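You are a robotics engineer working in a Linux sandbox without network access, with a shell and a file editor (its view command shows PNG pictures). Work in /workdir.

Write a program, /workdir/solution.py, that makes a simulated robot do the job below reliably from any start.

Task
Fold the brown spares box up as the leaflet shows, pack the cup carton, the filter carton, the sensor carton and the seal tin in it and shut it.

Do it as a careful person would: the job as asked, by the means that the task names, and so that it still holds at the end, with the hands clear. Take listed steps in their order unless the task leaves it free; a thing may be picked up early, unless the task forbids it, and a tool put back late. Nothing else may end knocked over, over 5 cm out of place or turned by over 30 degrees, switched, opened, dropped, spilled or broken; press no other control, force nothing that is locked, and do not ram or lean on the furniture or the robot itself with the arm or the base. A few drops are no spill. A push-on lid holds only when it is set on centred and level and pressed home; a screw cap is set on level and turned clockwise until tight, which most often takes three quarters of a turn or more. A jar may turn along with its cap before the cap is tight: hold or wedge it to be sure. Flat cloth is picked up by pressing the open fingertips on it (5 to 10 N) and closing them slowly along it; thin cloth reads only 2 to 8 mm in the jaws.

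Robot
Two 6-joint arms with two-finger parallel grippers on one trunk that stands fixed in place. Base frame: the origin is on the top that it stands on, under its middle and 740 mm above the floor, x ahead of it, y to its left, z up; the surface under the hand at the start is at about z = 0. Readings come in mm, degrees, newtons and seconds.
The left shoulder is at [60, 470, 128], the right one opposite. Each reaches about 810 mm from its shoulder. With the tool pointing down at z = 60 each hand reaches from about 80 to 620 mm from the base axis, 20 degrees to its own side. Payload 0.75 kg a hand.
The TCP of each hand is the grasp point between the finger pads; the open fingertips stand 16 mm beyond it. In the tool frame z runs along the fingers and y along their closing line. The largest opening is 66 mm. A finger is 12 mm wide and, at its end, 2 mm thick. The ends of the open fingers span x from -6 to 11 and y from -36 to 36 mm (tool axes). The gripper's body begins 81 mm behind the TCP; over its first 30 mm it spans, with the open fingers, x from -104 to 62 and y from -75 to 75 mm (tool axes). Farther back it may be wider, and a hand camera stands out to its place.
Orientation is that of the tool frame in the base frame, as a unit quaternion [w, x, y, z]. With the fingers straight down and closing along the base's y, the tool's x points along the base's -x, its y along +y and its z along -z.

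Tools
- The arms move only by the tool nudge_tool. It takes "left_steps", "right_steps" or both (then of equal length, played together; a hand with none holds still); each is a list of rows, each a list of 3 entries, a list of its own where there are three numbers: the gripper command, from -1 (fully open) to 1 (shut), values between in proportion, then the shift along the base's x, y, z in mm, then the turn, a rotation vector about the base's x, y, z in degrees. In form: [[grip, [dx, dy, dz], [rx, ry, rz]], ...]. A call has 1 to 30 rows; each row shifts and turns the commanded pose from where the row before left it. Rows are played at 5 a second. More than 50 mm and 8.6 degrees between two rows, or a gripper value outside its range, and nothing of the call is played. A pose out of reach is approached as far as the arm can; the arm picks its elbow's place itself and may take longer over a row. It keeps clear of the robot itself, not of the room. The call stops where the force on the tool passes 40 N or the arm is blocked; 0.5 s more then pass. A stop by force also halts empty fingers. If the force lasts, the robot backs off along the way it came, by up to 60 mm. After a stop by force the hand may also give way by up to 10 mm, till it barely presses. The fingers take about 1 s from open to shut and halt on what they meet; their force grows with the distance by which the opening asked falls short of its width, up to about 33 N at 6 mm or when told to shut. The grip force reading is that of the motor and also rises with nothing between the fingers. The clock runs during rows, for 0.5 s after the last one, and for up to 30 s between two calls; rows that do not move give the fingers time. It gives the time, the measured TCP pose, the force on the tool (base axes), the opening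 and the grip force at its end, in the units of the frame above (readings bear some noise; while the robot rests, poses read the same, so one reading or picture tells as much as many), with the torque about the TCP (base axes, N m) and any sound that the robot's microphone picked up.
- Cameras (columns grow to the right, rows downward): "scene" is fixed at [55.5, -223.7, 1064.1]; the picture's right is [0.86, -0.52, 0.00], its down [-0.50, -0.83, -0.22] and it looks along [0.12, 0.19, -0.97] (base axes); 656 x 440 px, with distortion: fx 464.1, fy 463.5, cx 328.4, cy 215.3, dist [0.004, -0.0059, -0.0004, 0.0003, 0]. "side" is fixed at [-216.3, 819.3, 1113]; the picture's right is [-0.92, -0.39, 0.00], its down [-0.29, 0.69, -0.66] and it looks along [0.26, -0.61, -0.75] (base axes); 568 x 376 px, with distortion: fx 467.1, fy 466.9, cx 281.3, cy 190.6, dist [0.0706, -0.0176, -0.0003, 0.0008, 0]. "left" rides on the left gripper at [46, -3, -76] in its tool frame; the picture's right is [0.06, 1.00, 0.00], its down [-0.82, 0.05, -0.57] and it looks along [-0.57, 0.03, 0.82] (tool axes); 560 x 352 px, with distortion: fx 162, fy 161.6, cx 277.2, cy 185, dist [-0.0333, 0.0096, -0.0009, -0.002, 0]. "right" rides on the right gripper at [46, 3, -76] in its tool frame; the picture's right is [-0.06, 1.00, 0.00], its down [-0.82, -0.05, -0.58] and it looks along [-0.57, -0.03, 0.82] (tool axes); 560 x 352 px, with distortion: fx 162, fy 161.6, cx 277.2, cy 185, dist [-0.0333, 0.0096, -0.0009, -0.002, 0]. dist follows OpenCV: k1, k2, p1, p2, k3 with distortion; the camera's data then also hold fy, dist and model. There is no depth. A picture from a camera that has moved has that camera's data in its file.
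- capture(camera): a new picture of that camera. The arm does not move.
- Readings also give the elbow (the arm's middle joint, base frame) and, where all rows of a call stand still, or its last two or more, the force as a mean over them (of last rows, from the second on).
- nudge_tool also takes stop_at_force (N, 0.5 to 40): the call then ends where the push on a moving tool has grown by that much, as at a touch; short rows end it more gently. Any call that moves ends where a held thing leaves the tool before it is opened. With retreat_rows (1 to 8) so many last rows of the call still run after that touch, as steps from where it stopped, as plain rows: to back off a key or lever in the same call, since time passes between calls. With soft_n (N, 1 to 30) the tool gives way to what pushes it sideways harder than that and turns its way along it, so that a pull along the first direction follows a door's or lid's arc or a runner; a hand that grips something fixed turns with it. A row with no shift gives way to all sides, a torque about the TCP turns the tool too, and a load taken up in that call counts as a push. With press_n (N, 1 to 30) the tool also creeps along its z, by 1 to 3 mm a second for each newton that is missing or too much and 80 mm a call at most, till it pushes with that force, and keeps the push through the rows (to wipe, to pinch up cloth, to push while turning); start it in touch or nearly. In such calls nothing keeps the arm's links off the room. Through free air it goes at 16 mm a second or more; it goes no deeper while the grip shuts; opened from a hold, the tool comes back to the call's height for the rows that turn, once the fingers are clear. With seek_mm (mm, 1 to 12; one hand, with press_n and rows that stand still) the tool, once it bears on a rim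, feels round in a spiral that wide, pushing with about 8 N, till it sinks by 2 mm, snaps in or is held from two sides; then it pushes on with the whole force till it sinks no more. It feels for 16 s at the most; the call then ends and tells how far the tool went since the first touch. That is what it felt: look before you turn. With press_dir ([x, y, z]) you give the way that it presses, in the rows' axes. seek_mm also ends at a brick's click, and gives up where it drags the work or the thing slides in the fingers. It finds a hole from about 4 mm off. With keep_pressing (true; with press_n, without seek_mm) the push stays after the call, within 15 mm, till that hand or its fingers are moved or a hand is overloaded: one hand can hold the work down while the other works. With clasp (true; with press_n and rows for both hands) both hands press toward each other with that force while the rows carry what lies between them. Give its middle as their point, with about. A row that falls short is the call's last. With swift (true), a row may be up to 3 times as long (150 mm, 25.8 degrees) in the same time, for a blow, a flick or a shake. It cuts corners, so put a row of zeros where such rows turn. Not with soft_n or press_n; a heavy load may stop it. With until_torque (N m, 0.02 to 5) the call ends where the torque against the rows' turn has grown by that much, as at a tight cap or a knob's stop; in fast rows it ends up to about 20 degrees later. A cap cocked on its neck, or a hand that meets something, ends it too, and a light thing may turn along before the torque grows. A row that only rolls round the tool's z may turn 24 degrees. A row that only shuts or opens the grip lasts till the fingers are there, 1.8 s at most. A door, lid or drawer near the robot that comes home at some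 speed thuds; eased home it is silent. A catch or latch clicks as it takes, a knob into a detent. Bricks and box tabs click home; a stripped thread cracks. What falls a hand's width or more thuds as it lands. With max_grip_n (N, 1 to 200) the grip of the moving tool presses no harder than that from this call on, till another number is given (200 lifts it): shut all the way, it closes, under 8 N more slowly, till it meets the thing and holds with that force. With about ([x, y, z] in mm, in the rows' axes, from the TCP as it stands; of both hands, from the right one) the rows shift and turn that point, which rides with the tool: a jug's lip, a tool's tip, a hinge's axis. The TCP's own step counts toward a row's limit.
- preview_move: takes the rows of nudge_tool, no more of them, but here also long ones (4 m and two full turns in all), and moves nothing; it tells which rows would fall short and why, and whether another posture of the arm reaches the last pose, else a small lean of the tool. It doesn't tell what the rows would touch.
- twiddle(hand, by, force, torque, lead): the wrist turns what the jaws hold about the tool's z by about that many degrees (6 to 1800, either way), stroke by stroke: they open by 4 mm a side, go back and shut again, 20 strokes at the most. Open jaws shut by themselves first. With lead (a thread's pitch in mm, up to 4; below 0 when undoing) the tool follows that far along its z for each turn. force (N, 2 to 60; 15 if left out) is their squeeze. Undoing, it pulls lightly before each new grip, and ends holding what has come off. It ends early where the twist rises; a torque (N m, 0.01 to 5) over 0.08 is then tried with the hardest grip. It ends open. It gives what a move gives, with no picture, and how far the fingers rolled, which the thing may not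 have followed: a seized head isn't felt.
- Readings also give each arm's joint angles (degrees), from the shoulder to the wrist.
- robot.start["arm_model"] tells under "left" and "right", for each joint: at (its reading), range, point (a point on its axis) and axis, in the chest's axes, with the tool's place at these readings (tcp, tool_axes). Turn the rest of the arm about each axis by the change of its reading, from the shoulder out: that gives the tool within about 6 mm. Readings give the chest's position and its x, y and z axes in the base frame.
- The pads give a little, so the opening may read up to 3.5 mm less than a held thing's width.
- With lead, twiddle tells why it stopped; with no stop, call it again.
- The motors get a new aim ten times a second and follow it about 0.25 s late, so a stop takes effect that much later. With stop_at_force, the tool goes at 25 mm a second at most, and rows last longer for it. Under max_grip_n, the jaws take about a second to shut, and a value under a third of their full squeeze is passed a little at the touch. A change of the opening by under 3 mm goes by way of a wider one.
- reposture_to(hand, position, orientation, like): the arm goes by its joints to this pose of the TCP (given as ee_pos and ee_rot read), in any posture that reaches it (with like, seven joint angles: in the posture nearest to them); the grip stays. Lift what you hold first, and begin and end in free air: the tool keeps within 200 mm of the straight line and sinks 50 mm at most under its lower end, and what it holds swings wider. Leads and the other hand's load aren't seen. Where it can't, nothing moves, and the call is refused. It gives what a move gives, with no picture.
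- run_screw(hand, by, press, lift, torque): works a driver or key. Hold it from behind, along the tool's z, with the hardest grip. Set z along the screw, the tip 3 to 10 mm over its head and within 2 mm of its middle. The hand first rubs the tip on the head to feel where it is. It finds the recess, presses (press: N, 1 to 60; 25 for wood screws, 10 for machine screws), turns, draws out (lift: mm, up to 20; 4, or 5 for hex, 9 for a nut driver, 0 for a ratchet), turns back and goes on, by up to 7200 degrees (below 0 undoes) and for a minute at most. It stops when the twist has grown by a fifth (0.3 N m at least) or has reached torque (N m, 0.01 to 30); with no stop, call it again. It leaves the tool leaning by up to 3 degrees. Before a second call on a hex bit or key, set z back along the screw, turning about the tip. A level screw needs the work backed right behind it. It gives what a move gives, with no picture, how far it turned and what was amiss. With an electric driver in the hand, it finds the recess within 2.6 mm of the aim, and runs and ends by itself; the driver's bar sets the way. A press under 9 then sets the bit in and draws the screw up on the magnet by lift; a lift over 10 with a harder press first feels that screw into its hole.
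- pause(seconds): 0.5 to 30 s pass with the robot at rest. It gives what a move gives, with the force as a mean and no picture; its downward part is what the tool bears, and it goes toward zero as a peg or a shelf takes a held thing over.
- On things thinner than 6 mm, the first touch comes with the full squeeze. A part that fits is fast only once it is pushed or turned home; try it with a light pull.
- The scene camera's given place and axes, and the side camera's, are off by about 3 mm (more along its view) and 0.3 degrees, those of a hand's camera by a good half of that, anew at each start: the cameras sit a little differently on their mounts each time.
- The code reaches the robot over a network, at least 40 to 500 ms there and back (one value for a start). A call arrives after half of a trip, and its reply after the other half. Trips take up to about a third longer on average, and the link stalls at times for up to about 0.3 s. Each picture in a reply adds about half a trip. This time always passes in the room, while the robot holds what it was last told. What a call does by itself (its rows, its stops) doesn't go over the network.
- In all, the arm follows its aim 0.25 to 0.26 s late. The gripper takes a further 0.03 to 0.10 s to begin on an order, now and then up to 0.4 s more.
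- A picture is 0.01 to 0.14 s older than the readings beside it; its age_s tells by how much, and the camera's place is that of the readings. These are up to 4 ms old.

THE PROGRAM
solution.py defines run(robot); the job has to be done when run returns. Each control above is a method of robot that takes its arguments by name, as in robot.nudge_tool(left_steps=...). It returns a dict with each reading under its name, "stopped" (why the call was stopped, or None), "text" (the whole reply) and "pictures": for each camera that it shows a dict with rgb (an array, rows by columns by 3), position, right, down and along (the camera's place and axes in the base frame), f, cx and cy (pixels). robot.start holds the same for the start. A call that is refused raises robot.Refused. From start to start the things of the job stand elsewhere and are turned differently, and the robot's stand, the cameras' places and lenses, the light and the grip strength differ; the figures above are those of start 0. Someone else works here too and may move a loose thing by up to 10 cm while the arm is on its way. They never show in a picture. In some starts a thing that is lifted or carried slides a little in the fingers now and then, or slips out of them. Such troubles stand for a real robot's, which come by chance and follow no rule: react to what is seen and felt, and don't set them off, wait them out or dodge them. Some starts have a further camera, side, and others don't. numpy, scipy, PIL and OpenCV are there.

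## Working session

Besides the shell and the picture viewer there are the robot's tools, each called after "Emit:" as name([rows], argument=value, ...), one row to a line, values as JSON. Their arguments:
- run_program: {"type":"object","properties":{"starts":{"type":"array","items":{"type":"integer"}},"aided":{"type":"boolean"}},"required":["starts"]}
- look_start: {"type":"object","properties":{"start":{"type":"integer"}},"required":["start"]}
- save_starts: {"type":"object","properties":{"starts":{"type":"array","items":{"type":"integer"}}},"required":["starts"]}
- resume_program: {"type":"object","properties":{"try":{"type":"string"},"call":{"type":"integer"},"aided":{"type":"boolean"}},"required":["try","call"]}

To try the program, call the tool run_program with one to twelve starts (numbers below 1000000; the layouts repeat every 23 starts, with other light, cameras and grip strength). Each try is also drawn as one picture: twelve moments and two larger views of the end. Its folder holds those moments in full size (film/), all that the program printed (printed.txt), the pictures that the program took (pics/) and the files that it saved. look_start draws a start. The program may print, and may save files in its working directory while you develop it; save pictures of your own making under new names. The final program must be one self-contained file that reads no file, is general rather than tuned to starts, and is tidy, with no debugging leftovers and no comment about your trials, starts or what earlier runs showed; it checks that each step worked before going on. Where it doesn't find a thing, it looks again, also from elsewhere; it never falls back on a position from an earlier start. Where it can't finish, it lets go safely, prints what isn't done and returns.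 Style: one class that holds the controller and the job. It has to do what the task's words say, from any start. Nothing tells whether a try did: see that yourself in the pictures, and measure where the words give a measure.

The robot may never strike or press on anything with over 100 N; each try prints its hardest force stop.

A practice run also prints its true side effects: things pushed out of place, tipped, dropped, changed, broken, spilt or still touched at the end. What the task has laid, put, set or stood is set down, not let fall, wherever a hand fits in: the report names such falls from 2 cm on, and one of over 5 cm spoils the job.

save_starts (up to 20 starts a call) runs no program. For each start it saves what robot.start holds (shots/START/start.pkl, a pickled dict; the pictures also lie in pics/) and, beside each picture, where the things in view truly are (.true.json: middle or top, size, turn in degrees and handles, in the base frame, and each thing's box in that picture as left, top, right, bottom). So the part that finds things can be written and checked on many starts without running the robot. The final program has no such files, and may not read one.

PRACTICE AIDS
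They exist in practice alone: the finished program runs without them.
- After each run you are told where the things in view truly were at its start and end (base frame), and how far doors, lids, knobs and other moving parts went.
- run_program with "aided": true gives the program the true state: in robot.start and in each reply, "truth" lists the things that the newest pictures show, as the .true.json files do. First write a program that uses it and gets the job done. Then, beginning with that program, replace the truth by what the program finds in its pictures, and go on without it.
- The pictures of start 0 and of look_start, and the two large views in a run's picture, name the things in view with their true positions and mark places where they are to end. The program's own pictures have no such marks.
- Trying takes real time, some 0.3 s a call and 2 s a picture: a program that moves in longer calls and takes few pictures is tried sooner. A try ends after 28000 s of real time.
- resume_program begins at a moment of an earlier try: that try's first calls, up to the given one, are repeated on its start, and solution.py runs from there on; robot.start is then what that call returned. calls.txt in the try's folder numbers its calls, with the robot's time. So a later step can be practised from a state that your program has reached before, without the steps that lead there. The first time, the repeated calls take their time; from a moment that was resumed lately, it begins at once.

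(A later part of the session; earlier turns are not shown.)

Emit:
run_program(starts=[185,186,187,188,189,190,191,192,193,194,195,196], aided=true)

```text
start 185: the program ran to its end; ended at 1134 s after 531 calls; force stops 0; side effects: none; picture: runs/061_start185/film.png
truly, at the start (base frame, mm): brown spares box middle [163.0, 87.0, 2.0], turned 0.0 degrees; cup carton middle [127.0, -287.0, 15.0], turned -174.0 degrees; brown spares box inside top [163.0, 88.0, 3.0], turned 0.0 degrees; filter carton middle [40.0, -291.0, 14.0], turned 177.0 degrees; sensor carton middle [124.0, -202.0, 14.0], turned 179.0 degrees; seal tin middle [37.0, -204.0, 14.0], turned -178.0 degrees; brown spares box right lid wing middle [273.0, 276.0, 2.0], turned to 0.0 degrees (shut 90.0, open 0.0); brown spares box lid flap middle [163.0, 359.0, 2.0], turned to 0.0 degrees (shut 90.0, open 0.0); brown spares box lid middle [163.0, 273.0, 2.0], turned to 0.0 degrees (shut 90.0, open 0.0); brown spares box right back ear middle [283.0, 182.0, 2.0], turned to 0.0 degrees (shut 90.0, open 0.0); spares tray middle [82.0, -245.0, 6.0], turned -178.0 degrees; leaflet middle [471.0, 80.0, 133.0], turned -73.0 degrees
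truly, at the end (base frame, mm): brown spares box middle [185.0, -7.0, 2.0], turned 3.0 degrees; brown spares box inside top [185.0, -6.0, 3.0], turned 3.0 degrees; leaflet middle [473.0, 79.0, 133.0], turned -74.0 degrees; brown spares box right back ear middle [251.0, 64.0, 26.0], turned to 89.4 degrees (shut 90.0, open 0.0); brown spares box wall top middle [189.0, -76.0, 50.0], turned to 80.5 degrees (shut 90.0, open 0.0); brown spares box front wall middle [189.0, -79.0, 26.0], turned to 89.5 degrees (shut 90.0, open 0.0); spares tray middle [82.0, -246.0, 6.0], turned -178.0 degrees; brown spares box inner wall middle [189.0, -72.0, 27.0], turned to 98.5 degrees (shut 90.0, open 0.0); brown spares box lid flap middle [188.0, -68.0, 26.0], turned to 85.6 degrees (shut 90.0, open 0.0); brown spares box back wall middle [182.0, 65.0, 26.0], turned to 87.5 degrees (shut 90.0, open 0.0)
truly, parts that move: brown spares box right lid wing turns from 90 (shut) to 0 (open) degrees: 0 at the start, 0 to 164.9 on the way, 95.9 at the end; brown spares box lid flap turns from 90 (shut) to 0 (open) degrees: 0 at the start, -21.6 to 121.2 on the way, 85.6 at the end; brown spares box lid turns from 90 (shut) to 0 (open) degrees: 0 at the start, -0.2 to 94.1 on the way, 94.1 at the end; brown spares box right back ear turns from 90 (shut) to 0 (open) degrees: 0 at the start, -15.1 to 137.7 on the way, 89.4 at the end; brown spares box back wall turns from 90 (shut) to 0 (open) degrees: -0 at the start, -1.3 to 90.5 on the way, 87.5 at the end; brown spares box right side turns from 90 (shut) to 0 (open) degrees: 0 at the start, 0 to 141.5 on the way, 90 at the end; brown spares box left back ear turns from 90 (shut) to 0 (open) degrees: 0 at the start, -23.2 to 137.8 on the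 way, 89.4 at the end; brown spares box left lid wing turns from 90 (shut) to 0 (open) degrees: 0 at the start, 0 to 165.2 on the way, 96.1 at the end

start 186: the program ran to its end; ended at 1327 s after 610 calls; force stops 0; side effects: none; picture: runs/061_start186/film.png
truly, at the start (base frame, mm): brown spares box middle [179.0, -135.0, 2.0], turned -145.0 degrees; cup carton middle [260.0, 365.0, 15.0], turned -74.0 degrees; brown spares box inside top [180.0, -136.0, 3.0], turned -145.0 degrees; filter carton middle [280.0, 280.0, 14.0], turned -83.0 degrees; sensor carton middle [177.0, 347.0, 14.0], turned -81.0 degrees; seal tin middle [195.0, 261.0, 14.0], turned -78.0 degrees; brown spares box left front ear middle [221.0, 15.0, 2.0], turned to -0.0 degrees (shut 90.0, open 0.0); brown spares box left side middle [278.0, -65.0, 2.0], turned to 0.0 degrees (shut 90.0, open 0.0); brown spares box left back ear middle [333.0, -142.0, 2.0], turned to 0.0 degrees (shut 90.0, open 0.0); brown spares box front wall middle [124.0, -56.0, 2.0], turned to -0.0 degrees (shut 90.0, open 0.0); brown spares box wall top middle [108.0, -34.0, 2.0], turned to -0.0 degrees (shut 90.0, open 0.0); brown spares box inner wall middle [92.0, -12.0, 2.0], turned to -0.0 degrees (shut 90.0, open 0.0); brown spares box back wall middle [235.0, -213.0, 2.0], turned to -0.0 degrees (shut 90.0, open 0.0); brown spares box left lid wing middle [379.0, -225.0, 2.0], turned to 0.0 degrees (shut 90.0, open 0.0); spares tray middle [227.0, 314.0, 6.0], turned -78.0 degrees; brown spares box lid middle [287.0, -286.0, 2.0], turned to -0.0 degrees (shut 90.0, open 0.0)
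truly, at the end (base frame, mm): spares tray middle [227.0, 314.0, 6.0], turned -78.0 degrees; brown spares box wall top middle [191.0, 83.0, 50.0], turned to 78.6 degrees (shut 90.0, open 0.0); brown spares box front wall middle [190.0, 86.0, 26.0], turned to 89.5 degrees (shut 90.0, open 0.0); brown spares box inner wall middle [191.0, 79.0, 27.0], turned to 100.4 degrees (shut 90.0, open 0.0); brown spares box lid flap middle [191.0, 75.0, 29.0], turned to 86.6 degrees (shut 90.0, open 0.0); brown spares box left side middle [289.0, 17.0, 26.0], turned to 89.8 degrees (shut 90.0, open 0.0); brown spares box left lid wing middle [283.0, 13.0, 31.0], turned to 94.8 degrees (shut 90.0, open 0.0); brown spares box back wall middle [194.0, -58.0, 26.0], turned to 87.4 degrees (shut 90.0, open 0.0)
truly, parts that move: brown spares box left front ear turns from 90 (shut) to 0 (open) degrees: -0 at the start, -27.9 to 135.9 on the way, 89.6 at the end; brown spares box left side turns from 90 (shut) to 0 (open) degrees: 0 at the start, 0 to 146.2 on the way, 89.8 at the end; brown spares box left back ear turns from 90 (shut) to 0 (open) degrees: 0 at the start, -27.9 to 137.4 on the way, 89.4 at the end; brown spares box front wall turns from 90 (shut) to 0 (open) degrees: -0 at the start, -0.1 to 90.9 on the way, 89.5 at the end; brown spares box wall top turns from 90 (shut) to 0 (open) degrees: -0 at the start, -0.1 to 98.5 on the way, 78.6 at the end; brown spares box inner wall turns from 90 (shut) to 0 (open) degrees: -0 at the start, -0 to 113 on the way, 100.4 at the end; brown spares box back wall turns from 90 (shut) to 0 (open) degrees: -0 at the start, -1.2 to 90.6 on the way, 87.4 at the end; brown spares box left lid wing turns from 90 (shut) to 0 (open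) degrees: 0 at the start, 0 to 163.8 on the way, 94.8 at the end

start 187: the program ran to its end; ended at 1049 s after 539 calls; force stops 0; side effects: none; picture: runs/061_start187/film.png
truly, at the start (base frame, mm): brown spares box middle [184.0, 133.0, 2.0], turned 27.0 degrees; cup carton middle [120.0, -290.0, 15.0], turned 148.0 degrees; brown spares box inside top [183.0, 135.0, 3.0], turned 27.0 degrees; filter carton middle [49.0, -239.0, 14.0], turned 139.0 degrees; sensor carton middle [170.0, -221.0, 14.0], turned 141.0 degrees; seal tin middle [101.0, -169.0, 14.0], turned 144.0 degrees; brown spares box right lid wing middle [197.0, 352.0, 2.0], turned to 0.0 degrees (shut 90.0, open 0.0); brown spares box right back ear middle [249.0, 273.0, 2.0], turned to 0.0 degrees (shut 90.0, open 0.0); brown spares box right side middle [292.0, 188.0, 2.0], turned to 0.0 degrees (shut 90.0, open 0.0); leaflet middle [486.0, 111.0, 133.0], turned -78.0 degrees; brown spares box lid middle [100.0, 300.0, 2.0], turned to 0.0 degrees (shut 90.0, open 0.0); brown spares box lid flap middle [61.0, 376.0, 2.0], turned to 0.0 degrees (shut 90.0, open 0.0); spares tray middle [111.0, -230.0, 6.0], turned 144.0 degrees; brown spares box back wall middle [141.0, 219.0, 2.0], turned to -0.0 degrees (shut 90.0, open 0.0); brown spares box right front ear middle [336.0, 101.0, 2.0], turned to -0.0 degrees (shut 90.0, open 0.0)
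truly, at the end (base frame, mm): brown spares box middle [192.0, -8.0, 2.0], turned 2.0 degrees; brown spares box inside top [191.0, -7.0, 3.0], turned 2.0 degrees; leaflet middle [486.0, 111.0, 133.0], turned -78.0 degrees; brown spares box right back ear middle [259.0, 62.0, 26.0], turned to 89.4 degrees (shut 90.0, open 0.0); brown spares box wall top middle [194.0, -77.0, 50.0], turned to 81.1 degrees (shut 90.0, open 0.0); spares tray middle [111.0, -230.0, 6.0], turned 144.0 degrees; brown spares box front wall middle [194.0, -80.0, 26.0], turned to 89.5 degrees (shut 90.0, open 0.0); brown spares box lid flap middle [193.0, -69.0, 29.0], turned to 86.6 degrees (shut 90.0, open 0.0); brown spares box back wall middle [189.0, 64.0, 26.0], turned to 87.4 degrees (shut 90.0, open 0.0); brown spares box right side middle [288.0, -5.0, 26.0], turned to 89.7 degrees (shut 90.0, open 0.0); brown spares box right lid wing middle [281.0, -1.0, 31.0], turned to 98.0 degrees (shut 90.0, open 0.0)
truly, parts that move: brown spares box right lid wing turns from 90 (shut) to 0 (open) degrees: 0 at the start, -0.1 to 164.8 on the way, 98 at the end; brown spares box right back ear turns from 90 (shut) to 0 (open) degrees: 0 at the start, -29.2 to 137.6 on the way, 89.4 at the end; brown spares box right side turns from 90 (shut) to 0 (open) degrees: 0 at the start, -0.1 to 147.1 on the way, 89.7 at the end; brown spares box lid turns from 90 (shut) to 0 (open) degrees: 0 at the start, -0.2 to 93.3 on the way, 93.1 at the end; brown spares box lid flap turns from 90 (shut) to 0 (open) degrees: 0 at the start, -20 to 128.9 on the way, 86.6 at the end; brown spares box back wall turns from 90 (shut) to 0 (open) degrees: -0 at the start, -1.2 to 90.5 on the way, 87.4 at the end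; brown spares box right front ear turns from 90 (shut) to 0 (open) degrees: -0 at the start, -29.3 to 138.6 on the way, 89.6 at the end; brown spares box left back ear turns from 90 (shut) to 0 (open) degrees: 0 at the start, -16.8 to 138.5 on the way, 89.3 at the end

start 188: the program ran to its end; ended at 1193 s after 518 calls; force stops 0; side effects: none; picture: runs/061_start188/film.png
truly, at the start (base frame, mm): brown spares box middle [179.0, 67.0, 2.0], turned 37.0 degrees; cup carton middle [271.0, -327.0, 15.0], turned -83.0 degrees; brown spares box inside top [178.0, 69.0, 3.0], turned 37.0 degrees; filter carton middle [277.0, -414.0, 14.0], turned -92.0 degrees; sensor carton middle [186.0, -332.0, 14.0], turned -90.0 degrees; seal tin middle [190.0, -419.0, 14.0], turned -87.0 degrees; spares tray middle [231.0, -373.0, 6.0], turned -87.0 degrees; brown spares box right lid wing middle [154.0, 285.0, 2.0], turned to 0.0 degrees (shut 90.0, open 0.0); brown spares box right back ear middle [218.0, 216.0, 2.0], turned to 0.0 degrees (shut 90.0, open 0.0); brown spares box left front ear middle [141.0, -83.0, 2.0], turned to -0.0 degrees (shut 90.0, open 0.0); brown spares box inner wall middle [269.0, -53.0, 2.0], turned to -0.0 degrees (shut 90.0, open 0.0); brown spares box wall top middle [253.0, -31.0, 2.0], turned to -0.0 degrees (shut 90.0, open 0.0); brown spares box right side middle [276.0, 140.0, 2.0], turned to 0.0 degrees (shut 90.0, open 0.0); brown spares box front wall middle [237.0, -9.0, 2.0], turned to -0.0 degrees (shut 90.0, open 0.0)
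truly, at the end (base frame, mm): brown spares box middle [186.0, -11.0, 2.0], turned 4.0 degrees; brown spares box inside top [186.0, -9.0, 3.0], turned 4.0 degrees; spares tray middle [231.0, -373.0, 6.0], turned -87.0 degrees; leaflet middle [468.0, 33.0, 133.0], turned -91.0 degrees; brown spares box wall top middle [190.0, -79.0, 50.0], turned to 81.0 degrees (shut 90.0, open 0.0); brown spares box right back ear middle [251.0, 62.0, 26.0], turned to 89.4 degrees (shut 90.0, open 0.0); brown spares box front wall middle [191.0, -82.0, 26.0], turned to 89.5 degrees (shut 90.0, open 0.0); brown spares box inner wall middle [190.0, -75.0, 27.0], turned to 98.1 degrees (shut 90.0, open 0.0); brown spares box back wall middle [182.0, 62.0, 26.0], turned to 87.5 degrees (shut 90.0, open 0.0); brown spares box right side middle [283.0, -5.0, 26.0], turned to 89.7 degrees (shut 90.0, open 0.0)
truly, parts that move: brown spares box right lid wing turns from 90 (shut) to 0 (open) degrees: 0 at the start, -0.1 to 165.8 on the way, 96.9 at the end; brown spares box right back ear turns from 90 (shut) to 0 (open) degrees: 0 at the start, -18.4 to 138.9 on the way, 89.4 at the end; brown spares box left front ear turns from 90 (shut) to 0 (open) degrees: -0 at the start, -18.6 to 139.3 on the way, 89.8 at the end; brown spares box inner wall turns from 90 (shut) to 0 (open) degrees: -0 at the start, -0.1 to 109.6 on the way, 98.1 at the end; brown spares box wall top turns from 90 (shut) to 0 (open) degrees: -0 at the start, -0.2 to 98.6 on the way, 81 at the end; brown spares box right side turns from 90 (shut) to 0 (open) degrees: 0 at the start, -0.1 to 142.7 on the way, 89.7 at the end; brown spares box front wall turns from 90 (shut) to 0 (open) degrees: -0 at the start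, -0.9 to 90.8 on the way, 89.5 at the end; brown spares box right front ear turns from 90 (shut) to 0 (open) degrees: -0 at the start, -18.4 to 138 on the way, 89.6 at the end

start 189: the program ran to its end; ended at 1230 s after 559 calls; force stops 0; side effects: none; picture: runs/061_start189/film.png
truly, at the start (base frame, mm): brown spares box middle [174.0, -128.0, 2.0], turned 160.0 degrees; cup carton middle [253.0, 334.0, 15.0], turned -86.0 degrees; brown spares box inside top [173.0, -130.0, 3.0], turned 160.0 degrees; filter carton middle [254.0, 247.0, 14.0], turned -95.0 degrees; sensor carton middle [168.0, 334.0, 14.0], turned -93.0 degrees; seal tin middle [167.0, 247.0, 14.0], turned -90.0 degrees; brown spares box left lid wing middle [213.0, -343.0, 2.0], turned to 0.0 degrees (shut 90.0, open 0.0); brown spares box left back ear middle [255.0, -259.0, 2.0], turned to 0.0 degrees (shut 90.0, open 0.0); spares tray middle [210.0, 291.0, 6.0], turned -90.0 degrees; brown spares box left side middle [287.0, -169.0, 2.0], turned to 0.0 degrees (shut 90.0, open 0.0); brown spares box lid flap middle [81.0, -384.0, 2.0], turned to 0.0 degrees (shut 90.0, open 0.0); brown spares box lid middle [110.0, -303.0, 2.0], turned to 0.0 degrees (shut 90.0, open 0.0); brown spares box back wall middle [141.0, -218.0, 2.0], turned to -0.0 degrees (shut 90.0, open 0.0); brown spares box left front ear middle [320.0, -77.0, 2.0], turned to -0.0 degrees (shut 90.0, open 0.0)
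truly, at the end (base frame, mm): brown spares box middle [192.0, 8.0, 2.0], turned 174.0 degrees; brown spares box inside top [192.0, 6.0, 3.0], turned 174.0 degrees; spares tray middle [210.0, 291.0, 6.0], turned -90.0 degrees; brown spares box wall top middle [199.0, 76.0, 50.0], turned to 80.5 degrees (shut 90.0, open 0.0); brown spares box front wall middle [200.0, 79.0, 26.0], turned to 89.5 degrees (shut 90.0, open 0.0); brown spares box inner wall middle [199.0, 72.0, 27.0], turned to 98.6 degrees (shut 90.0, open 0.0); brown spares box lid flap middle [198.0, 68.0, 26.0], turned to 85.7 degrees (shut 90.0, open 0.0); brown spares box back wall middle [185.0, -65.0, 26.0], turned to 87.5 degrees (shut 90.0, open 0.0); brown spares box left lid wing middle [281.0, -6.0, 30.0], turned to 97.9 degrees (shut 90.0, open 0.0)
truly, parts that move: brown spares box left lid wing turns from 90 (shut) to 0 (open) degrees: 0 at the start, 0 to 166.8 on the way, 97.9 at the end; brown spares box left back ear turns from 90 (shut) to 0 (open) degrees: 0 at the start, -21.5 to 138.1 on the way, 89.4 at the end; brown spares box left side turns from 90 (shut) to 0 (open) degrees: 0 at the start, 0 to 143.8 on the way, 89.7 at the end; brown spares box lid flap turns from 90 (shut) to 0 (open) degrees: 0 at the start, -30.3 to 126.7 on the way, 85.7 at the end; brown spares box lid turns from 90 (shut) to 0 (open) degrees: 0 at the start, -0.2 to 94.3 on the way, 94 at the end; brown spares box back wall turns from 90 (shut) to 0 (open) degrees: -0 at the start, -2.3 to 90.5 on the way, 87.5 at the end; brown spares box left front ear turns from 90 (shut) to 0 (open) degrees: -0 at the start, -21.5 to 138 on the way, 89.6 at the end; brown spares box right back ear turns from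 90 (shut) to 0 (open) degrees: 0 at the start, -20.8 to 138.2 on the way, 89.4 at the end

start 190: the program ran to its end; ended at 1206 s after 519 calls; force stops 0; side effects: none; picture: runs/061_start190/film.png
truly, at the start (base frame, mm): brown spares box middle [151.0, 105.0, 2.0], turned 0.0 degrees; cup carton middle [161.0, -297.0, 15.0], turned -155.0 degrees; brown spares box inside top [151.0, 107.0, 3.0], turned 0.0 degrees; filter carton middle [80.0, -329.0, 14.0], turned -164.0 degrees; sensor carton middle [130.0, -218.0, 14.0], turned -162.0 degrees; seal tin middle [48.0, -248.0, 14.0], turned -159.0 degrees; brown spares box right front ear middle [272.0, 7.0, 2.0], turned to -0.0 degrees (shut 90.0, open 0.0); brown spares box right side middle [272.0, 105.0, 2.0], turned to 0.0 degrees (shut 90.0, open 0.0); brown spares box wall top middle [151.0, -18.0, 2.0], turned to -0.0 degrees (shut 90.0, open 0.0); brown spares box front wall middle [151.0, 9.0, 2.0], turned to -0.0 degrees (shut 90.0, open 0.0); brown spares box inner wall middle [151.0, -45.0, 2.0], turned to 0.0 degrees (shut 90.0, open 0.0); leaflet middle [473.0, 155.0, 133.0], turned -84.0 degrees; brown spares box right back ear middle [272.0, 200.0, 2.0], turned to 0.0 degrees (shut 90.0, open 0.0); brown spares box back wall middle [151.0, 201.0, 2.0], turned to -0.0 degrees (shut 90.0, open 0.0); brown spares box left front ear middle [31.0, 7.0, 2.0], turned to -0.0 degrees (shut 90.0, open 0.0); brown spares box left side middle [30.0, 105.0, 2.0], turned to 0.0 degrees (shut 90.0, open 0.0)
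truly, at the end (base frame, mm): brown spares box middle [193.0, -1.0, 2.0], turned 6.0 degrees; brown spares box inside top [193.0, 1.0, 3.0], turned 6.0 degrees; leaflet middle [473.0, 155.0, 133.0], turned -84.0 degrees; brown spares box right back ear middle [255.0, 74.0, 26.0], turned to 89.4 degrees (shut 90.0, open 0.0); spares tray middle [105.0, -272.0, 6.0], turned -159.0 degrees; brown spares box wall top middle [200.0, -69.0, 50.0], turned to 82.5 degrees (shut 90.0, open 0.0); brown spares box front wall middle [200.0, -72.0, 26.0], turned to 89.4 degrees (shut 90.0, open 0.0); brown spares box inner wall middle [199.0, -65.0, 27.0], turned to 96.6 degrees (shut 90.0, open 0.0); brown spares box lid flap middle [199.0, -61.0, 28.0], turned to 86.3 degrees (shut 90.0, open 0.0); brown spares box back wall middle [186.0, 72.0, 26.0], turned to 87.4 degrees (shut 90.0, open 0.0); brown spares box right lid wing middle [282.0, 13.0, 30.0], turned to 96.4 degrees (shut 90.0, open 0.0); brown spares box right side middle [289.0, 9.0, 26.0], turned to 89.9 degrees (shut 90.0, open 0.0)
truly, parts that move: brown spares box right front ear turns from 90 (shut) to 0 (open) degrees: -0 at the start, -19.6 to 137.3 on the way, 89.6 at the end; brown spares box right side turns from 90 (shut) to 0 (open) degrees: 0 at the start, 0 to 143 on the way, 89.9 at the end; brown spares box wall top turns from 90 (shut) to 0 (open) degrees: -0 at the start, -0.2 to 98.5 on the way, 82.5 at the end; brown spares box front wall turns from 90 (shut) to 0 (open) degrees: -0 at the start, -0.1 to 90.8 on the way, 89.4 at the end; brown spares box inner wall turns from 90 (shut) to 0 (open) degrees: 0 at the start, 0 to 109 on the way, 96.6 at the end; brown spares box right back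 ear turns from 90 (shut) to 0 (open) degrees: 0 at the start, -19.6 to 138.3 on the way, 89.4 at the end; brown spares box back wall turns from 90 (shut) to 0 (open) degrees: -0 at the start, -2.5 to 90.5 on the way, 87.4 at the end; brown spares box left front ear turns from 90 (shut) to 0 (open) degrees: -0 at the start, -17.8 to 138.5 on the way, 89.6 at the end

start 191: the program ran to its end; ended at 997 s after 497 calls; force stops 0; side effects: none; picture: runs/061_start191/film.png
truly, at the start (base frame, mm): brown spares box middle [187.0, -119.0, 2.0], turned -151.0 degrees; cup carton middle [55.0, 317.0, 15.0], turned -24.0 degrees; brown spares box inside top [187.0, -121.0, 3.0], turned -151.0 degrees; filter carton middle [133.0, 277.0, 14.0], turned -33.0 degrees; sensor carton middle [15.0, 242.0, 14.0], turned -31.0 degrees; seal tin middle [91.0, 200.0, 14.0], turned -28.0 degrees; brown spares box left front ear middle [245.0, 24.0, 2.0], turned to -0.0 degrees (shut 90.0, open 0.0); brown spares box left side middle [292.0, -61.0, 2.0], turned to 0.0 degrees (shut 90.0, open 0.0); brown spares box front wall middle [140.0, -35.0, 2.0], turned to -0.0 degrees (shut 90.0, open 0.0); brown spares box left back ear middle [338.0, -144.0, 2.0], turned to 0.0 degrees (shut 90.0, open 0.0); brown spares box wall top middle [127.0, -11.0, 2.0], turned to -0.0 degrees (shut 90.0, open 0.0); brown spares box inner wall middle [114.0, 12.0, 2.0], turned to -0.0 degrees (shut 90.0, open 0.0); brown spares box back wall middle [233.0, -203.0, 2.0], turned to -0.0 degrees (shut 90.0, open 0.0); brown spares box left lid wing middle [374.0, -232.0, 2.0], turned to 0.0 degrees (shut 90.0, open 0.0); brown spares box right front ear middle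 [34.0, -92.0, 2.0], turned to -0.0 degrees (shut 90.0, open 0.0); brown spares box right side middle [81.0, -178.0, 2.0], turned to 0.0 degrees (shut 90.0, open 0.0)
truly, at the end (base frame, mm): brown spares box middle [195.0, 8.0, 2.0], turned 177.0 degrees; brown spares box inside top [195.0, 7.0, 3.0], turned 177.0 degrees; brown spares box wall top middle [198.0, 77.0, 50.0], turned to 85.3 degrees (shut 90.0, open 0.0); brown spares box front wall middle [198.0, 80.0, 26.0], turned to 89.4 degrees (shut 90.0, open 0.0); brown spares box inner wall middle [198.0, 73.0, 27.0], turned to 93.8 degrees (shut 90.0, open 0.0); brown spares box lid flap middle [197.0, 68.0, 25.0], turned to 85.4 degrees (shut 90.0, open 0.0); spares tray middle [76.0, 257.0, 6.0], turned -29.0 degrees; brown spares box back wall middle [192.0, -64.0, 26.0], turned to 87.5 degrees (shut 90.0, open 0.0); brown spares box left side middle [291.0, 4.0, 26.0], turned to 89.7 degrees (shut 90.0, open 0.0)
truly, parts that move: brown spares box left front ear turns from 90 (shut) to 0 (open) degrees: -0 at the start, -19.9 to 137.3 on the way, 89.6 at the end; brown spares box left side turns from 90 (shut) to 0 (open) degrees: 0 at the start, -0.1 to 143.3 on the way, 89.7 at the end; brown spares box front wall turns from 90 (shut) to 0 (open) degrees: -0 at the start, -0.4 to 90.9 on the way, 89.4 at the end; brown spares box left back ear turns from 90 (shut) to 0 (open) degrees: 0 at the start, -19.9 to 138.5 on the way, 89.4 at the end; brown spares box wall top turns from 90 (shut) to 0 (open) degrees: -0 at the start, -0.1 to 98.4 on the way, 85.3 at the end; brown spares box inner wall turns from 90 (shut) to 0 (open) degrees: -0 at the start, -0 to 109.2 on the way, 93.8 at the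 end; brown spares box back wall turns from 90 (shut) to 0 (open) degrees: -0 at the start, -1.1 to 90.6 on the way, 87.5 at the end; brown spares box left lid wing turns from 90 (shut) to 0 (open) degrees: 0 at the start, -0.3 to 165.2 on the way, 98.3 at the end

start 192: the program ran to its end; ended at 937 s after 460 calls; force stops 0; side effects: none; picture: runs/061_start192/film.png
truly, at the start (base frame, mm): brown spares box middle [224.0, 93.0, 2.0], turned -9.0 degrees; cup carton middle [165.0, -276.0, 15.0], turned 93.0 degrees; brown spares box inside top [225.0, 95.0, 3.0], turned -9.0 degrees; filter carton middle [165.0, -189.0, 14.0], turned 84.0 degrees; sensor carton middle [250.0, -276.0, 14.0], turned 86.0 degrees; seal tin middle [252.0, -189.0, 14.0], turned 89.0 degrees; brown spares box right front ear middle [328.0, -22.0, 2.0], turned to -0.0 degrees (shut 90.0, open 0.0); brown spares box front wall middle [209.0, -1.0, 2.0], turned to -0.0 degrees (shut 90.0, open 0.0); brown spares box wall top middle [205.0, -28.0, 2.0], turned to -0.0 degrees (shut 90.0, open 0.0); brown spares box right side middle [343.0, 74.0, 2.0], turned to 0.0 degrees (shut 90.0, open 0.0); brown spares box inner wall middle [201.0, -55.0, 2.0], turned to 0.0 degrees (shut 90.0, open 0.0); leaflet middle [488.0, 87.0, 133.0], turned -91.0 degrees; brown spares box right back ear middle [358.0, 168.0, 2.0], turned to 0.0 degrees (shut 90.0, open 0.0); spares tray middle [208.0, -233.0, 6.0], turned 89.0 degrees; brown spares box back wall middle [239.0, 188.0, 2.0], turned to -0.0 degrees (shut 90.0, open 0.0); brown spares box left front ear middle [90.0, 16.0, 2.0], turned to -0.0 degrees (shut 90.0, open 0.0)
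truly, at the end (base frame, mm): brown spares box middle [184.0, 223.0, 2.0], turned 14.0 degrees; cup carton middle [223.0, 122.0, 11.0], turned -178.0 degrees; brown spares box inside top [183.0, 224.0, 3.0], turned 14.0 degrees; filter carton middle [161.0, -160.0, 14.0], turned 95.0 degrees; sensor carton middle [249.0, -269.0, 14.0], turned 85.0 degrees; seal tin middle [252.0, -182.0, 14.0], turned 88.0 degrees; brown spares box right lid wing middle [238.0, 381.0, 95.0], turned to 94.6 degrees (shut 90.0, open 0.0); brown spares box lid flap middle [139.0, 406.0, 150.0], turned to 61.4 degrees (shut 90.0, open 0.0); brown spares box right side middle [277.0, 245.0, 26.0], turned to 90.0 degrees (shut 90.0, open 0.0); brown spares box right back ear middle [235.0, 307.0, 25.0], turned to 85.8 degrees (shut 90.0, open 0.0); brown spares box lid middle [148.0, 371.0, 81.0], turned to 12.7 degrees (shut 90.0, open 0.0); brown spares box right front ear middle [265.0, 172.0, 26.0], turned to 89.6 degrees (shut 90.0, open 0.0); leaflet middle [488.0, 87.0, 133.0], turned -91.0 degrees; brown spares box back wall middle [162.0, 311.0, 16.0], turned to 37.1 degrees (shut 90.0, open 0.0); brown spares box wall top middle [200.0, 156.0, 50.0], turned to 81.6 degrees (shut 90.0, open 0.0); spares tray middle [208.0, -225.0, 6.0], turned 88.0 degrees
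truly, parts that move: brown spares box right front ear turns from 90 (shut) to 0 (open) degrees: -0 at the start, -15.9 to 138.3 on the way, 89.6 at the end; brown spares box front wall turns from 90 (shut) to 0 (open) degrees: -0 at the start, -0 to 90.8 on the way, 89.5 at the end; brown spares box wall top turns from 90 (shut) to 0 (open) degrees: -0 at the start, -0.1 to 98.3 on the way, 81.6 at the end; brown spares box right side turns from 90 (shut) to 0 (open) degrees: 0 at the start, -0.1 to 141.8 on the way, 90 at the end; brown spares box inner wall turns from 90 (shut) to 0 (open) degrees: 0 at the start, 0 to 108.3 on the way, 97.5 at the end; brown spares box right back ear turns from 90 (shut) to 0 (open) degrees: 0 at the start, -15.8 to 138.6 on the way, 85.8 at the end; brown spares box back wall turns from 90 (shut) to 0 (open) degrees: -0 at the start, -2.5 to 89.6 on the way, 37.1 at the end; brown spares box left front ear turns from 90 (shut) to 0 (open) degrees: -0 at the start, -21.6 to 137.9 on the way, 89.6 at the end
Stopped, because the right hand has no room for its work. Not done: pack the filter carton; pack the sensor carton; pack the seal tin; shut the lid.

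start 193: the program ran to its end; ended at 968 s after 482 calls; force stops 0; side effects: none; picture: runs/061_start193/film.png
truly, at the start (base frame, mm): brown spares box middle [186.0, 85.0, 2.0], turned 11.0 degrees; cup carton middle [195.0, -299.0, 15.0], turned 110.0 degrees; brown spares box inside top [186.0, 87.0, 3.0], turned 11.0 degrees; filter carton middle [170.0, -216.0, 14.0], turned 101.0 degrees; sensor carton middle [276.0, -276.0, 14.0], turned 103.0 degrees; seal tin middle [253.0, -192.0, 14.0], turned 106.0 degrees; spares tray middle [224.0, -246.0, 6.0], turned 106.0 degrees; brown spares box right lid wing middle [258.0, 292.0, 2.0], turned to 0.0 degrees (shut 90.0, open 0.0); brown spares box lid flap middle [134.0, 352.0, 2.0], turned to 0.0 degrees (shut 90.0, open 0.0); brown spares box right back ear middle [286.0, 202.0, 2.0], turned to 0.0 degrees (shut 90.0, open 0.0); leaflet middle [470.0, 125.0, 133.0], turned -74.0 degrees; brown spares box inner wall middle [215.0, -62.0, 2.0], turned to 0.0 degrees (shut 90.0, open 0.0); brown spares box lid middle [150.0, 268.0, 2.0], turned to 0.0 degrees (shut 90.0, open 0.0); brown spares box wall top middle [210.0, -36.0, 2.0], turned to -0.0 degrees (shut 90.0, open 0.0); brown spares box right front ear middle [323.0, 13.0, 2.0], turned to -0.0 degrees (shut 90.0, open 0.0); brown spares box front wall middle [205.0, -9.0, 2.0], turned to -0.0 degrees (shut 90.0, open 0.0)
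truly, at the end (base frame, mm): brown spares box middle [159.0, 218.0, 2.0], turned 16.0 degrees; cup carton middle [216.0, 104.0, 11.0], turned -173.0 degrees; brown spares box inside top [158.0, 219.0, 3.0], turned 16.0 degrees; filter carton middle [169.0, -215.0, 14.0], turned 101.0 degrees; sensor carton middle [276.0, -276.0, 14.0], turned 103.0 degrees; seal tin middle [253.0, -192.0, 14.0], turned 106.0 degrees; brown spares box right lid wing middle [210.0, 370.0, 100.0], turned to 95.3 degrees (shut 90.0, open 0.0); brown spares box lid flap middle [112.0, 386.0, 160.0], turned to 61.5 degrees (shut 90.0, open 0.0); brown spares box right side middle [252.0, 244.0, 26.0], turned to 90.4 degrees (shut 90.0, open 0.0); leaflet middle [472.0, 125.0, 133.0], turned -74.0 degrees; brown spares box right back ear middle [207.0, 304.0, 25.0], turned to 86.6 degrees (shut 90.0, open 0.0); brown spares box lid middle [120.0, 358.0, 87.0], turned to 15.1 degrees (shut 90.0, open 0.0); spares tray middle [224.0, -246.0, 6.0], turned 106.0 degrees; brown spares box back wall middle [135.0, 304.0, 17.0], turned to 40.3 degrees (shut 90.0, open 0.0); brown spares box wall top middle [177.0, 152.0, 50.0], turned to 81.3 degrees (shut 90.0, open 0.0); brown spares box inner wall middle [176.0, 155.0, 27.0], turned to 97.7 degrees (shut 90.0, open 0.0)
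truly, parts that move: brown spares box right lid wing turns from 90 (shut) to 0 (open) degrees: 0 at the start, -1 to 164.4 on the way, 95.3 at the end; brown spares box lid flap turns from 90 (shut) to 0 (open) degrees: 0 at the start, -25.4 to 106.3 on the way, 61.5 at the end; brown spares box right back ear turns from 90 (shut) to 0 (open) degrees: 0 at the start, -23.4 to 136.8 on the way, 86.6 at the end; brown spares box inner wall turns from 90 (shut) to 0 (open) degrees: 0 at the start, 0 to 108.8 on the way, 97.7 at the end; brown spares box lid turns from 90 (shut) to 0 (open) degrees: 0 at the start, -0.2 to 33.8 on the way, 15.1 at the end; brown spares box wall top turns from 90 (shut) to 0 (open) degrees: -0 at the start, -0.2 to 97.8 on the way, 81.3 at the end; brown spares box right front ear turns from 90 (shut) to 0 (open) degrees: -0 at the start, -23.4 to 136.6 on the way, 89.6 at the end; brown spares box front wall turns from 90 (shut) to 0 (open) degrees: -0 at the start, -0 to 90.7 on the way, 89.5 at the end
Stopped, because the right hand has no room for its work. Not done: pack the filter carton; pack the sensor carton; pack the seal tin; shut the lid.

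start 194: the program ran to its end; ended at 1199 s after 497 calls; force stops 0; side effects: none; picture: runs/061_start194/film.png
truly, at the start (base frame, mm): brown spares box middle [216.0, 93.0, 2.0], turned 1.0 degrees; cup carton middle [227.0, -287.0, 15.0], turned 140.0 degrees; brown spares box inside top [216.0, 95.0, 3.0], turned 1.0 degrees; filter carton middle [164.0, -227.0, 14.0], turned 131.0 degrees; sensor carton middle [286.0, -226.0, 14.0], turned 133.0 degrees; seal tin middle [224.0, -165.0, 14.0], turned 136.0 degrees; brown spares box right front ear middle [338.0, -2.0, 2.0], turned to -0.0 degrees (shut 90.0, open 0.0); brown spares box wall top middle [218.0, -30.0, 2.0], turned to -0.0 degrees (shut 90.0, open 0.0); brown spares box front wall middle [218.0, -3.0, 2.0], turned to -0.0 degrees (shut 90.0, open 0.0); brown spares box inner wall middle [219.0, -57.0, 2.0], turned to 0.0 degrees (shut 90.0, open 0.0); brown spares box right side middle [336.0, 96.0, 2.0], turned to 0.0 degrees (shut 90.0, open 0.0); leaflet middle [492.0, 107.0, 133.0], turned -85.0 degrees; brown spares box left front ear middle [97.0, -7.0, 2.0], turned to -0.0 degrees (shut 90.0, open 0.0); brown spares box right back ear middle [334.0, 191.0, 2.0], turned to 0.0 degrees (shut 90.0, open 0.0); spares tray middle [226.0, -226.0, 6.0], turned 136.0 degrees; brown spares box back wall middle [214.0, 189.0, 2.0], turned to -0.0 degrees (shut 90.0, open 0.0)
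truly, at the end (base frame, mm): brown spares box middle [188.0, -19.0, 2.0], turned 3.0 degrees; brown spares box inside top [188.0, -17.0, 3.0], turned 3.0 degrees; leaflet middle [492.0, 107.0, 133.0], turned -85.0 degrees; spares tray middle [226.0, -226.0, 6.0], turned 136.0 degrees; brown spares box wall top middle [192.0, -87.0, 50.0], turned to 85.1 degrees (shut 90.0, open 0.0); brown spares box front wall middle [193.0, -90.0, 26.0], turned to 89.4 degrees (shut 90.0, open 0.0); brown spares box right back ear middle [253.0, 54.0, 25.0], turned to 89.4 degrees (shut 90.0, open 0.0); brown spares box inner wall middle [192.0, -83.0, 27.0], turned to 94.1 degrees (shut 90.0, open 0.0); brown spares box lid flap middle [192.0, -79.0, 27.0], turned to 86.1 degrees (shut 90.0, open 0.0); brown spares box right side middle [284.0, -13.0, 26.0], turned to 90.5 degrees (shut 90.0, open 0.0); brown spares box right lid wing middle [277.0, -9.0, 30.0], turned to 99.1 degrees (shut 90.0, open 0.0)
truly, parts that move: brown spares box right front ear turns from 90 (shut) to 0 (open) degrees: -0 at the start, -14.8 to 138.4 on the way, 89.6 at the end; brown spares box wall top turns from 90 (shut) to 0 (open) degrees: -0 at the start, -0 to 98.7 on the way, 85.1 at the end; brown spares box front wall turns from 90 (shut) to 0 (open) degrees: -0 at the start, -0 to 90.9 on the way, 89.4 at the end; brown spares box inner wall turns from 90 (shut) to 0 (open) degrees: 0 at the start, 0 to 108.8 on the way, 94.1 at the end; brown spares box right side turns from 90 (shut) to 0 (open) degrees: 0 at the start, -0.1 to 141.6 on the way, 90.5 at the end; brown spares box left front ear turns from 90 (shut) to 0 (open) degrees: -0 at the start, -18.2 to 136.3 on the way, 89.6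 at the end; brown spares box right back ear turns from 90 (shut) to 0 (open) degrees: 0 at the start, -14.7 to 139 on the way, 89.4 at the end; brown spares box back wall turns from 90 (shut) to 0 (open) degrees: -0 at the start, -1.1 to 90.5 on the way, 87.5 at the end

start 195: the program ran to its end; ended at 1047 s after 525 calls; force stops 0; side effects: none; picture: runs/061_start195/film.png
truly, at the start (base frame, mm): brown spares box middle [196.0, 145.0, 2.0], turned -2.0 degrees; cup carton middle [71.0, -310.0, 15.0], turned 122.0 degrees; brown spares box inside top [196.0, 146.0, 3.0], turned -2.0 degrees; filter carton middle [29.0, -234.0, 14.0], turned 113.0 degrees; sensor carton middle [146.0, -270.0, 14.0], turned 115.0 degrees; seal tin middle [106.0, -193.0, 14.0], turned 118.0 degrees; brown spares box right lid wing middle [312.0, 330.0, 2.0], turned to 0.0 degrees (shut 90.0, open 0.0); brown spares box lid flap middle [204.0, 417.0, 2.0], turned to 0.0 degrees (shut 90.0, open 0.0); brown spares box lid middle [202.0, 331.0, 2.0], turned to 0.0 degrees (shut 90.0, open 0.0); brown spares box right back ear middle [319.0, 236.0, 2.0], turned to 0.0 degrees (shut 90.0, open 0.0); brown spares box back wall middle [199.0, 240.0, 2.0], turned to -0.0 degrees (shut 90.0, open 0.0); spares tray middle [89.0, -252.0, 6.0], turned 118.0 degrees; leaflet middle [469.0, 114.0, 133.0], turned -85.0 degrees; brown spares box left lid wing middle [92.0, 337.0, 2.0], turned to 0.0 degrees (shut 90.0, open 0.0); brown spares box right side middle [317.0, 141.0, 2.0], turned to 0.0 degrees (shut 90.0, open 0.0)
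truly, at the end (base frame, mm): brown spares box middle [190.0, -7.0, 2.0], turned 3.0 degrees; brown spares box inside top [190.0, -5.0, 3.0], turned 3.0 degrees; leaflet middle [469.0, 114.0, 133.0], turned -85.0 degrees; brown spares box right back ear middle [256.0, 65.0, 26.0], turned to 89.4 degrees (shut 90.0, open 0.0); brown spares box wall top middle [194.0, -75.0, 50.0], turned to 80.8 degrees (shut 90.0, open 0.0); spares tray middle [92.0, -251.0, 6.0], turned 119.0 degrees; brown spares box front wall middle [195.0, -79.0, 26.0], turned to 89.5 degrees (shut 90.0, open 0.0); brown spares box lid flap middle [194.0, -67.0, 27.0], turned to 86.1 degrees (shut 90.0, open 0.0); brown spares box back wall middle [186.0, 66.0, 26.0], turned to 87.4 degrees (shut 90.0, open 0.0)
truly, parts that move: brown spares box right lid wing turns from 90 (shut) to 0 (open) degrees: 0 at the start, -0.6 to 164.7 on the way, 95.7 at the end; brown spares box lid flap turns from 90 (shut) to 0 (open) degrees: 0 at the start, -19.2 to 120.3 on the way, 86.1 at the end; brown spares box lid turns from 90 (shut) to 0 (open) degrees: 0 at the start, -0.2 to 93.6 on the way, 93.6 at the end; brown spares box right back ear turns from 90 (shut) to 0 (open) degrees: 0 at the start, -14.7 to 138.7 on the way, 89.4 at the end; brown spares box back wall turns from 90 (shut) to 0 (open) degrees: -0 at the start, -1.5 to 90.5 on the way, 87.4 at the end; brown spares box left lid wing turns from 90 (shut) to 0 (open) degrees: 0 at the start, 0 to 164.2 on the way, 95 at the end; brown spares box right side turns from 90 (shut) to 0 (open) degrees: 0 at the start, -0.1 to 141.6 on the way, 89.7 at the end; brown spares box right front ear turns from 90 (shut) to 0 (open) degrees: -0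 at the start, -14.7 to 137.1 on the way, 89.6 at the end

start 196: the program ran to its end; ended at 1107 s after 528 calls; force stops 1, the hardest at 46 N; side effects: none; picture: runs/061_start196/film.png
truly, at the start (base frame, mm): brown spares box middle [201.0, 98.0, 2.0], turned -9.0 degrees; cup carton middle [191.0, -346.0, 15.0], turned 114.0 degrees; brown spares box inside top [201.0, 100.0, 3.0], turned -9.0 degrees; filter carton middle [161.0, -265.0, 14.0], turned 105.0 degrees; sensor carton middle [271.0, -317.0, 14.0], turned 107.0 degrees; seal tin middle [242.0, -235.0, 14.0], turned 110.0 degrees; spares tray middle [217.0, -291.0, 6.0], turned 110.0 degrees; brown spares box lid flap middle [242.0, 367.0, 2.0], turned to 0.0 degrees (shut 90.0, open 0.0); brown spares box right lid wing middle [338.0, 269.0, 2.0], turned to 0.0 degrees (shut 90.0, open 0.0); brown spares box lid middle [229.0, 282.0, 2.0], turned to 0.0 degrees (shut 90.0, open 0.0); leaflet middle [477.0, 147.0, 133.0], turned -98.0 degrees; brown spares box right back ear middle [334.0, 174.0, 2.0], turned to 0.0 degrees (shut 90.0, open 0.0); brown spares box left lid wing middle [120.0, 302.0, 2.0], turned to 0.0 degrees (shut 90.0, open 0.0); brown spares box back wall middle [215.0, 193.0, 2.0], turned to -0.0 degrees (shut 90.0, open 0.0); brown spares box inner wall middle [178.0, -50.0, 2.0], turned to 0.0 degrees (shut 90.0, open 0.0)
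truly, at the end (base frame, mm): brown spares box middle [193.0, -5.0, 2.0], turned 4.0 degrees; brown spares box inside top [193.0, -3.0, 3.0], turned 4.0 degrees; leaflet middle [477.0, 147.0, 133.0], turned -98.0 degrees; spares tray middle [217.0, -291.0, 6.0], turned 110.0 degrees; brown spares box right back ear middle [258.0, 68.0, 26.0], turned to 89.4 degrees (shut 90.0, open 0.0); brown spares box wall top middle [197.0, -73.0, 50.0], turned to 80.4 degrees (shut 90.0, open 0.0); brown spares box front wall middle [197.0, -77.0, 26.0], turned to 89.5 degrees (shut 90.0, open 0.0); brown spares box inner wall middle [197.0, -70.0, 27.0], turned to 98.7 degrees (shut 90.0, open 0.0); brown spares box lid flap middle [197.0, -65.0, 27.0], turned to 85.9 degrees (shut 90.0, open 0.0); brown spares box back wall middle [188.0, 67.0, 26.0], turned to 87.5 degrees (shut 90.0, open 0.0)
truly, parts that move: brown spares box lid flap turns from 90 (shut) to 0 (open) degrees: 0 at the start, -23.6 to 121.3 on the way, 85.9 at the end; brown spares box right lid wing turns from 90 (shut) to 0 (open) degrees: 0 at the start, -0.6 to 165.1 on the way, 95.2 at the end; brown spares box lid turns from 90 (shut) to 0 (open) degrees: 0 at the start, -0.2 to 93.8 on the way, 93.8 at the end; brown spares box right back ear turns from 90 (shut) to 0 (open) degrees: 0 at the start, -37.5 to 137.5 on the way, 89.4 at the end; brown spares box left lid wing turns from 90 (shut) to 0 (open) degrees: 0 at the start, 0 to 164.5 on the way, 95.3 at the end; brown spares box back wall turns from 90 (shut) to 0 (open) degrees: -0 at the start, -1.6 to 90.6 on the way, 87.5 at the end; brown spares box inner wall turns from 90 (shut) to 0 (open) degrees: 0 at the start, 0 to 108.8 on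 the way, 98.7 at the end; brown spares box right side turns from 90 (shut) to 0 (open) degrees: 0 at the start, -0.1 to 149.1 on the way, 89.7 at the end
```

```bash
cd /workdir; for d in runs/061_*; do echo == ${d: -3} $(grep "TROUBLE\|CRASH\|DROP" $d/out.txt | cut -c1-70 | tr '\n' ';'); done; for n in 192 193; do echo; awk '/STEP 13/,0' runs/061_start$n/out.txt | grep -v "look for.*\(, 38.0)\|, 56.0)\|, 34.0)\|, 54.0)\|, 32.0)\|, 52.0)\|, 42.0)\)" | head -24 | cut -c1-170; done
```

```text
== 185
== 186 [227] TROUBLE the left hand does not hold the folded front wall;[279] TROUBLE the left hand does not hold the folded front wall;
== 187 [407] TROUBLE the right hand does not hold the cup carton;
== 188
== 189
== 190
== 191
== 192 [420] TROUBLE the box has moved;[429] TROUBLE the right hand has no room for its work;[438] TROUBLE the right hand has no room for its work;[447] TROUBLE the right hand has no room for its work;[456] TROUBLE the right hand has no room for its work;
== 193 [442] TROUBLE the box has moved;[451] TROUBLE the right hand has no room for its work;[460] TROUBLE the right hand has no room for its work;[469] TROUBLE the right hand has no room for its work;[478] TROUBLE the right hand has no room for its work;
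== 194
== 195
== 196 [384] TROUBLE stopped in row 5 (right hand): the force on the tool pas;

[359] STEP 13 fold_flap t 771 box [163.9   6.8   2. ]
[361] choose right 20.0 (1,) None
[368]   look r [-2.3 -0.5 -0.6] moved 2 cpu 0.3 dbox [ 2.8 -0.1  0.5] flap 1/-4 be+ 80/86 be- 80/85
[377]   look r [1.5 2.3 3. ] moved 3 cpu 0.3 dbox [3.2 0.2 0. ] flap 1/-4 be+ 80/86 be- 80/85
[377] choose left 20.0 (1, 40) [-30.  10.]
[385]   look l [ 0.7  0.3 -0.7] moved 1 cpu 0.3 dbox [ 3.3 -1.   0. ] lid 8/12 flap 1/-4 be+ 80/86 be- 80/85
[394]   look l [ 2.1 -1.7  0. ] moved 3 cpu 0.6 dbox [ 1.9 -0.5 -0. ] back 40/35 lid 7/14 be+ 80/86 fe- 86/90
[394]   done back 40/35 lid 7/14 flap 64/62
[394] STEP 14 pack cup carton t 841 box [189.9  -2.5   3. ]
[395] choose right 16.0 (1, np.float64(89.04457334246712), 180, 15, 0) None
[400]   look for cup carton right 0.88 165 -279 (56.0, 38.0, 22.0)
[407]   look r [-10.9 -89.4  -2.1] moved 87 cpu 0.6 dbox [  6.3 -36.6  -1.6] back 17/36 fe+ 86/90 be+ 80/86 fe- 86/90
[415]   look for cup carton right 0.78 224 118 (56.0, 38.0, 22.0)
[415] STEP 15 pack filter carton t 884 box [194.3  84.4   4.4]
[416] choose right 20.0 (1,) None
[420]   look r [ -36.5 -133.3    0.1] moved 139 cpu 0.6 dbox [ 2.9 -1.4 -0.6] fe+ 86/90 fe- 86/90 be- 80/84
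[420] TROUBLE the box has moved
[426]   look moved 2 cpu 0.1 dbox [ 1.8 -2.7 -0.6] back 1/37 lid 9/13 fe+ 86/90 be+ 80/86
[428]   look for cup carton scene 0.77 226 121 (56.0, 38.0, 22.0)
[428]   look for filter carton scene 0.89 164 -162 (54.0, 34.0, 20.0)
[428]   look for sensor carton scene 0.91 253 -271 (52.0, 32.0, 20.0)
[428]   look for seal tin scene 0.89 256 -183 (42.0, 42.0, 19.0)
[429] choose right -inf None None
[429] TROUBLE the right hand has no room for its work

[381] STEP 13 fold_flap t 813 box [161.    2.7  16.3]
[383] choose right 20.0 (1,) None
[390]   look r [-1.6  0.3 -0.3] moved 1 cpu 0.3 dbox [ 5.7 -1.6  0.6] be+ 76/87
[399]   look r [2.4 2.7 1.6] moved 5 cpu 0.3 dbox [ 6.  -2.6  0. ] be+ 75/87
[399] choose left 20.0 (1, 40) [30. 10.]
[407]   look l [ 2.1 -2.7  0.8] moved 2 cpu 0.3 dbox [ 6.5 -0.9  0.7] be+ 75/87
[416]   look l [ 0.4 -0.5 -0.3] moved 3 cpu 0.5 dbox [ 4.2 -0.7  0.2] lid 12/16 be+ 75/86
[416]   done back 42/39 lid 12/16 flap 62/62
[416] STEP 14 pack cup carton t 878 box [190.2  -2.7   4.2]
[417] choose right 16.0 (1, np.float64(-255.18945107141076), -180, 15, 0) None
[422]   look for cup carton right 0.9 199 -303 (56.0, 38.0, 22.0)
[429]   look r [ -3.8 -72.5   7.1] moved 73 cpu 0.7 dbox [ 12.1 -47.6  -3.9] back 6/39 be+ 75/86
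[437]   look for cup carton right 0.88 227 105 (56.0, 38.0, 22.0)
[437] STEP 15 pack filter carton t 920 box [188.1  70.4   6.1]
[438] choose right 20.0 (1,) None
[442]   look r [ -28.2 -144.7    2.2] moved 150 cpu 0.4 dbox [ 5.8 -1.1 -0.9] 
[442] TROUBLE the box has moved
[448]   look moved 2 cpu 0.2 dbox [ 7.  -0.7 -0.2] back 6/40 be+ 75/87
[450]   look for cup carton scene 0.85 223 104 (56.0, 38.0, 22.0)
[450]   look for filter carton scene 0.94 177 -216 (54.0, 34.0, 20.0)
[450]   look for sensor carton scene 0.9 285 -276 (52.0, 32.0, 20.0)
[450]   look for seal tin scene 0.91 261 -192 (42.0, 42.0, 19.0)
[451] choose right -inf None None
[451] TROUBLE the right hand has no room for its work
```

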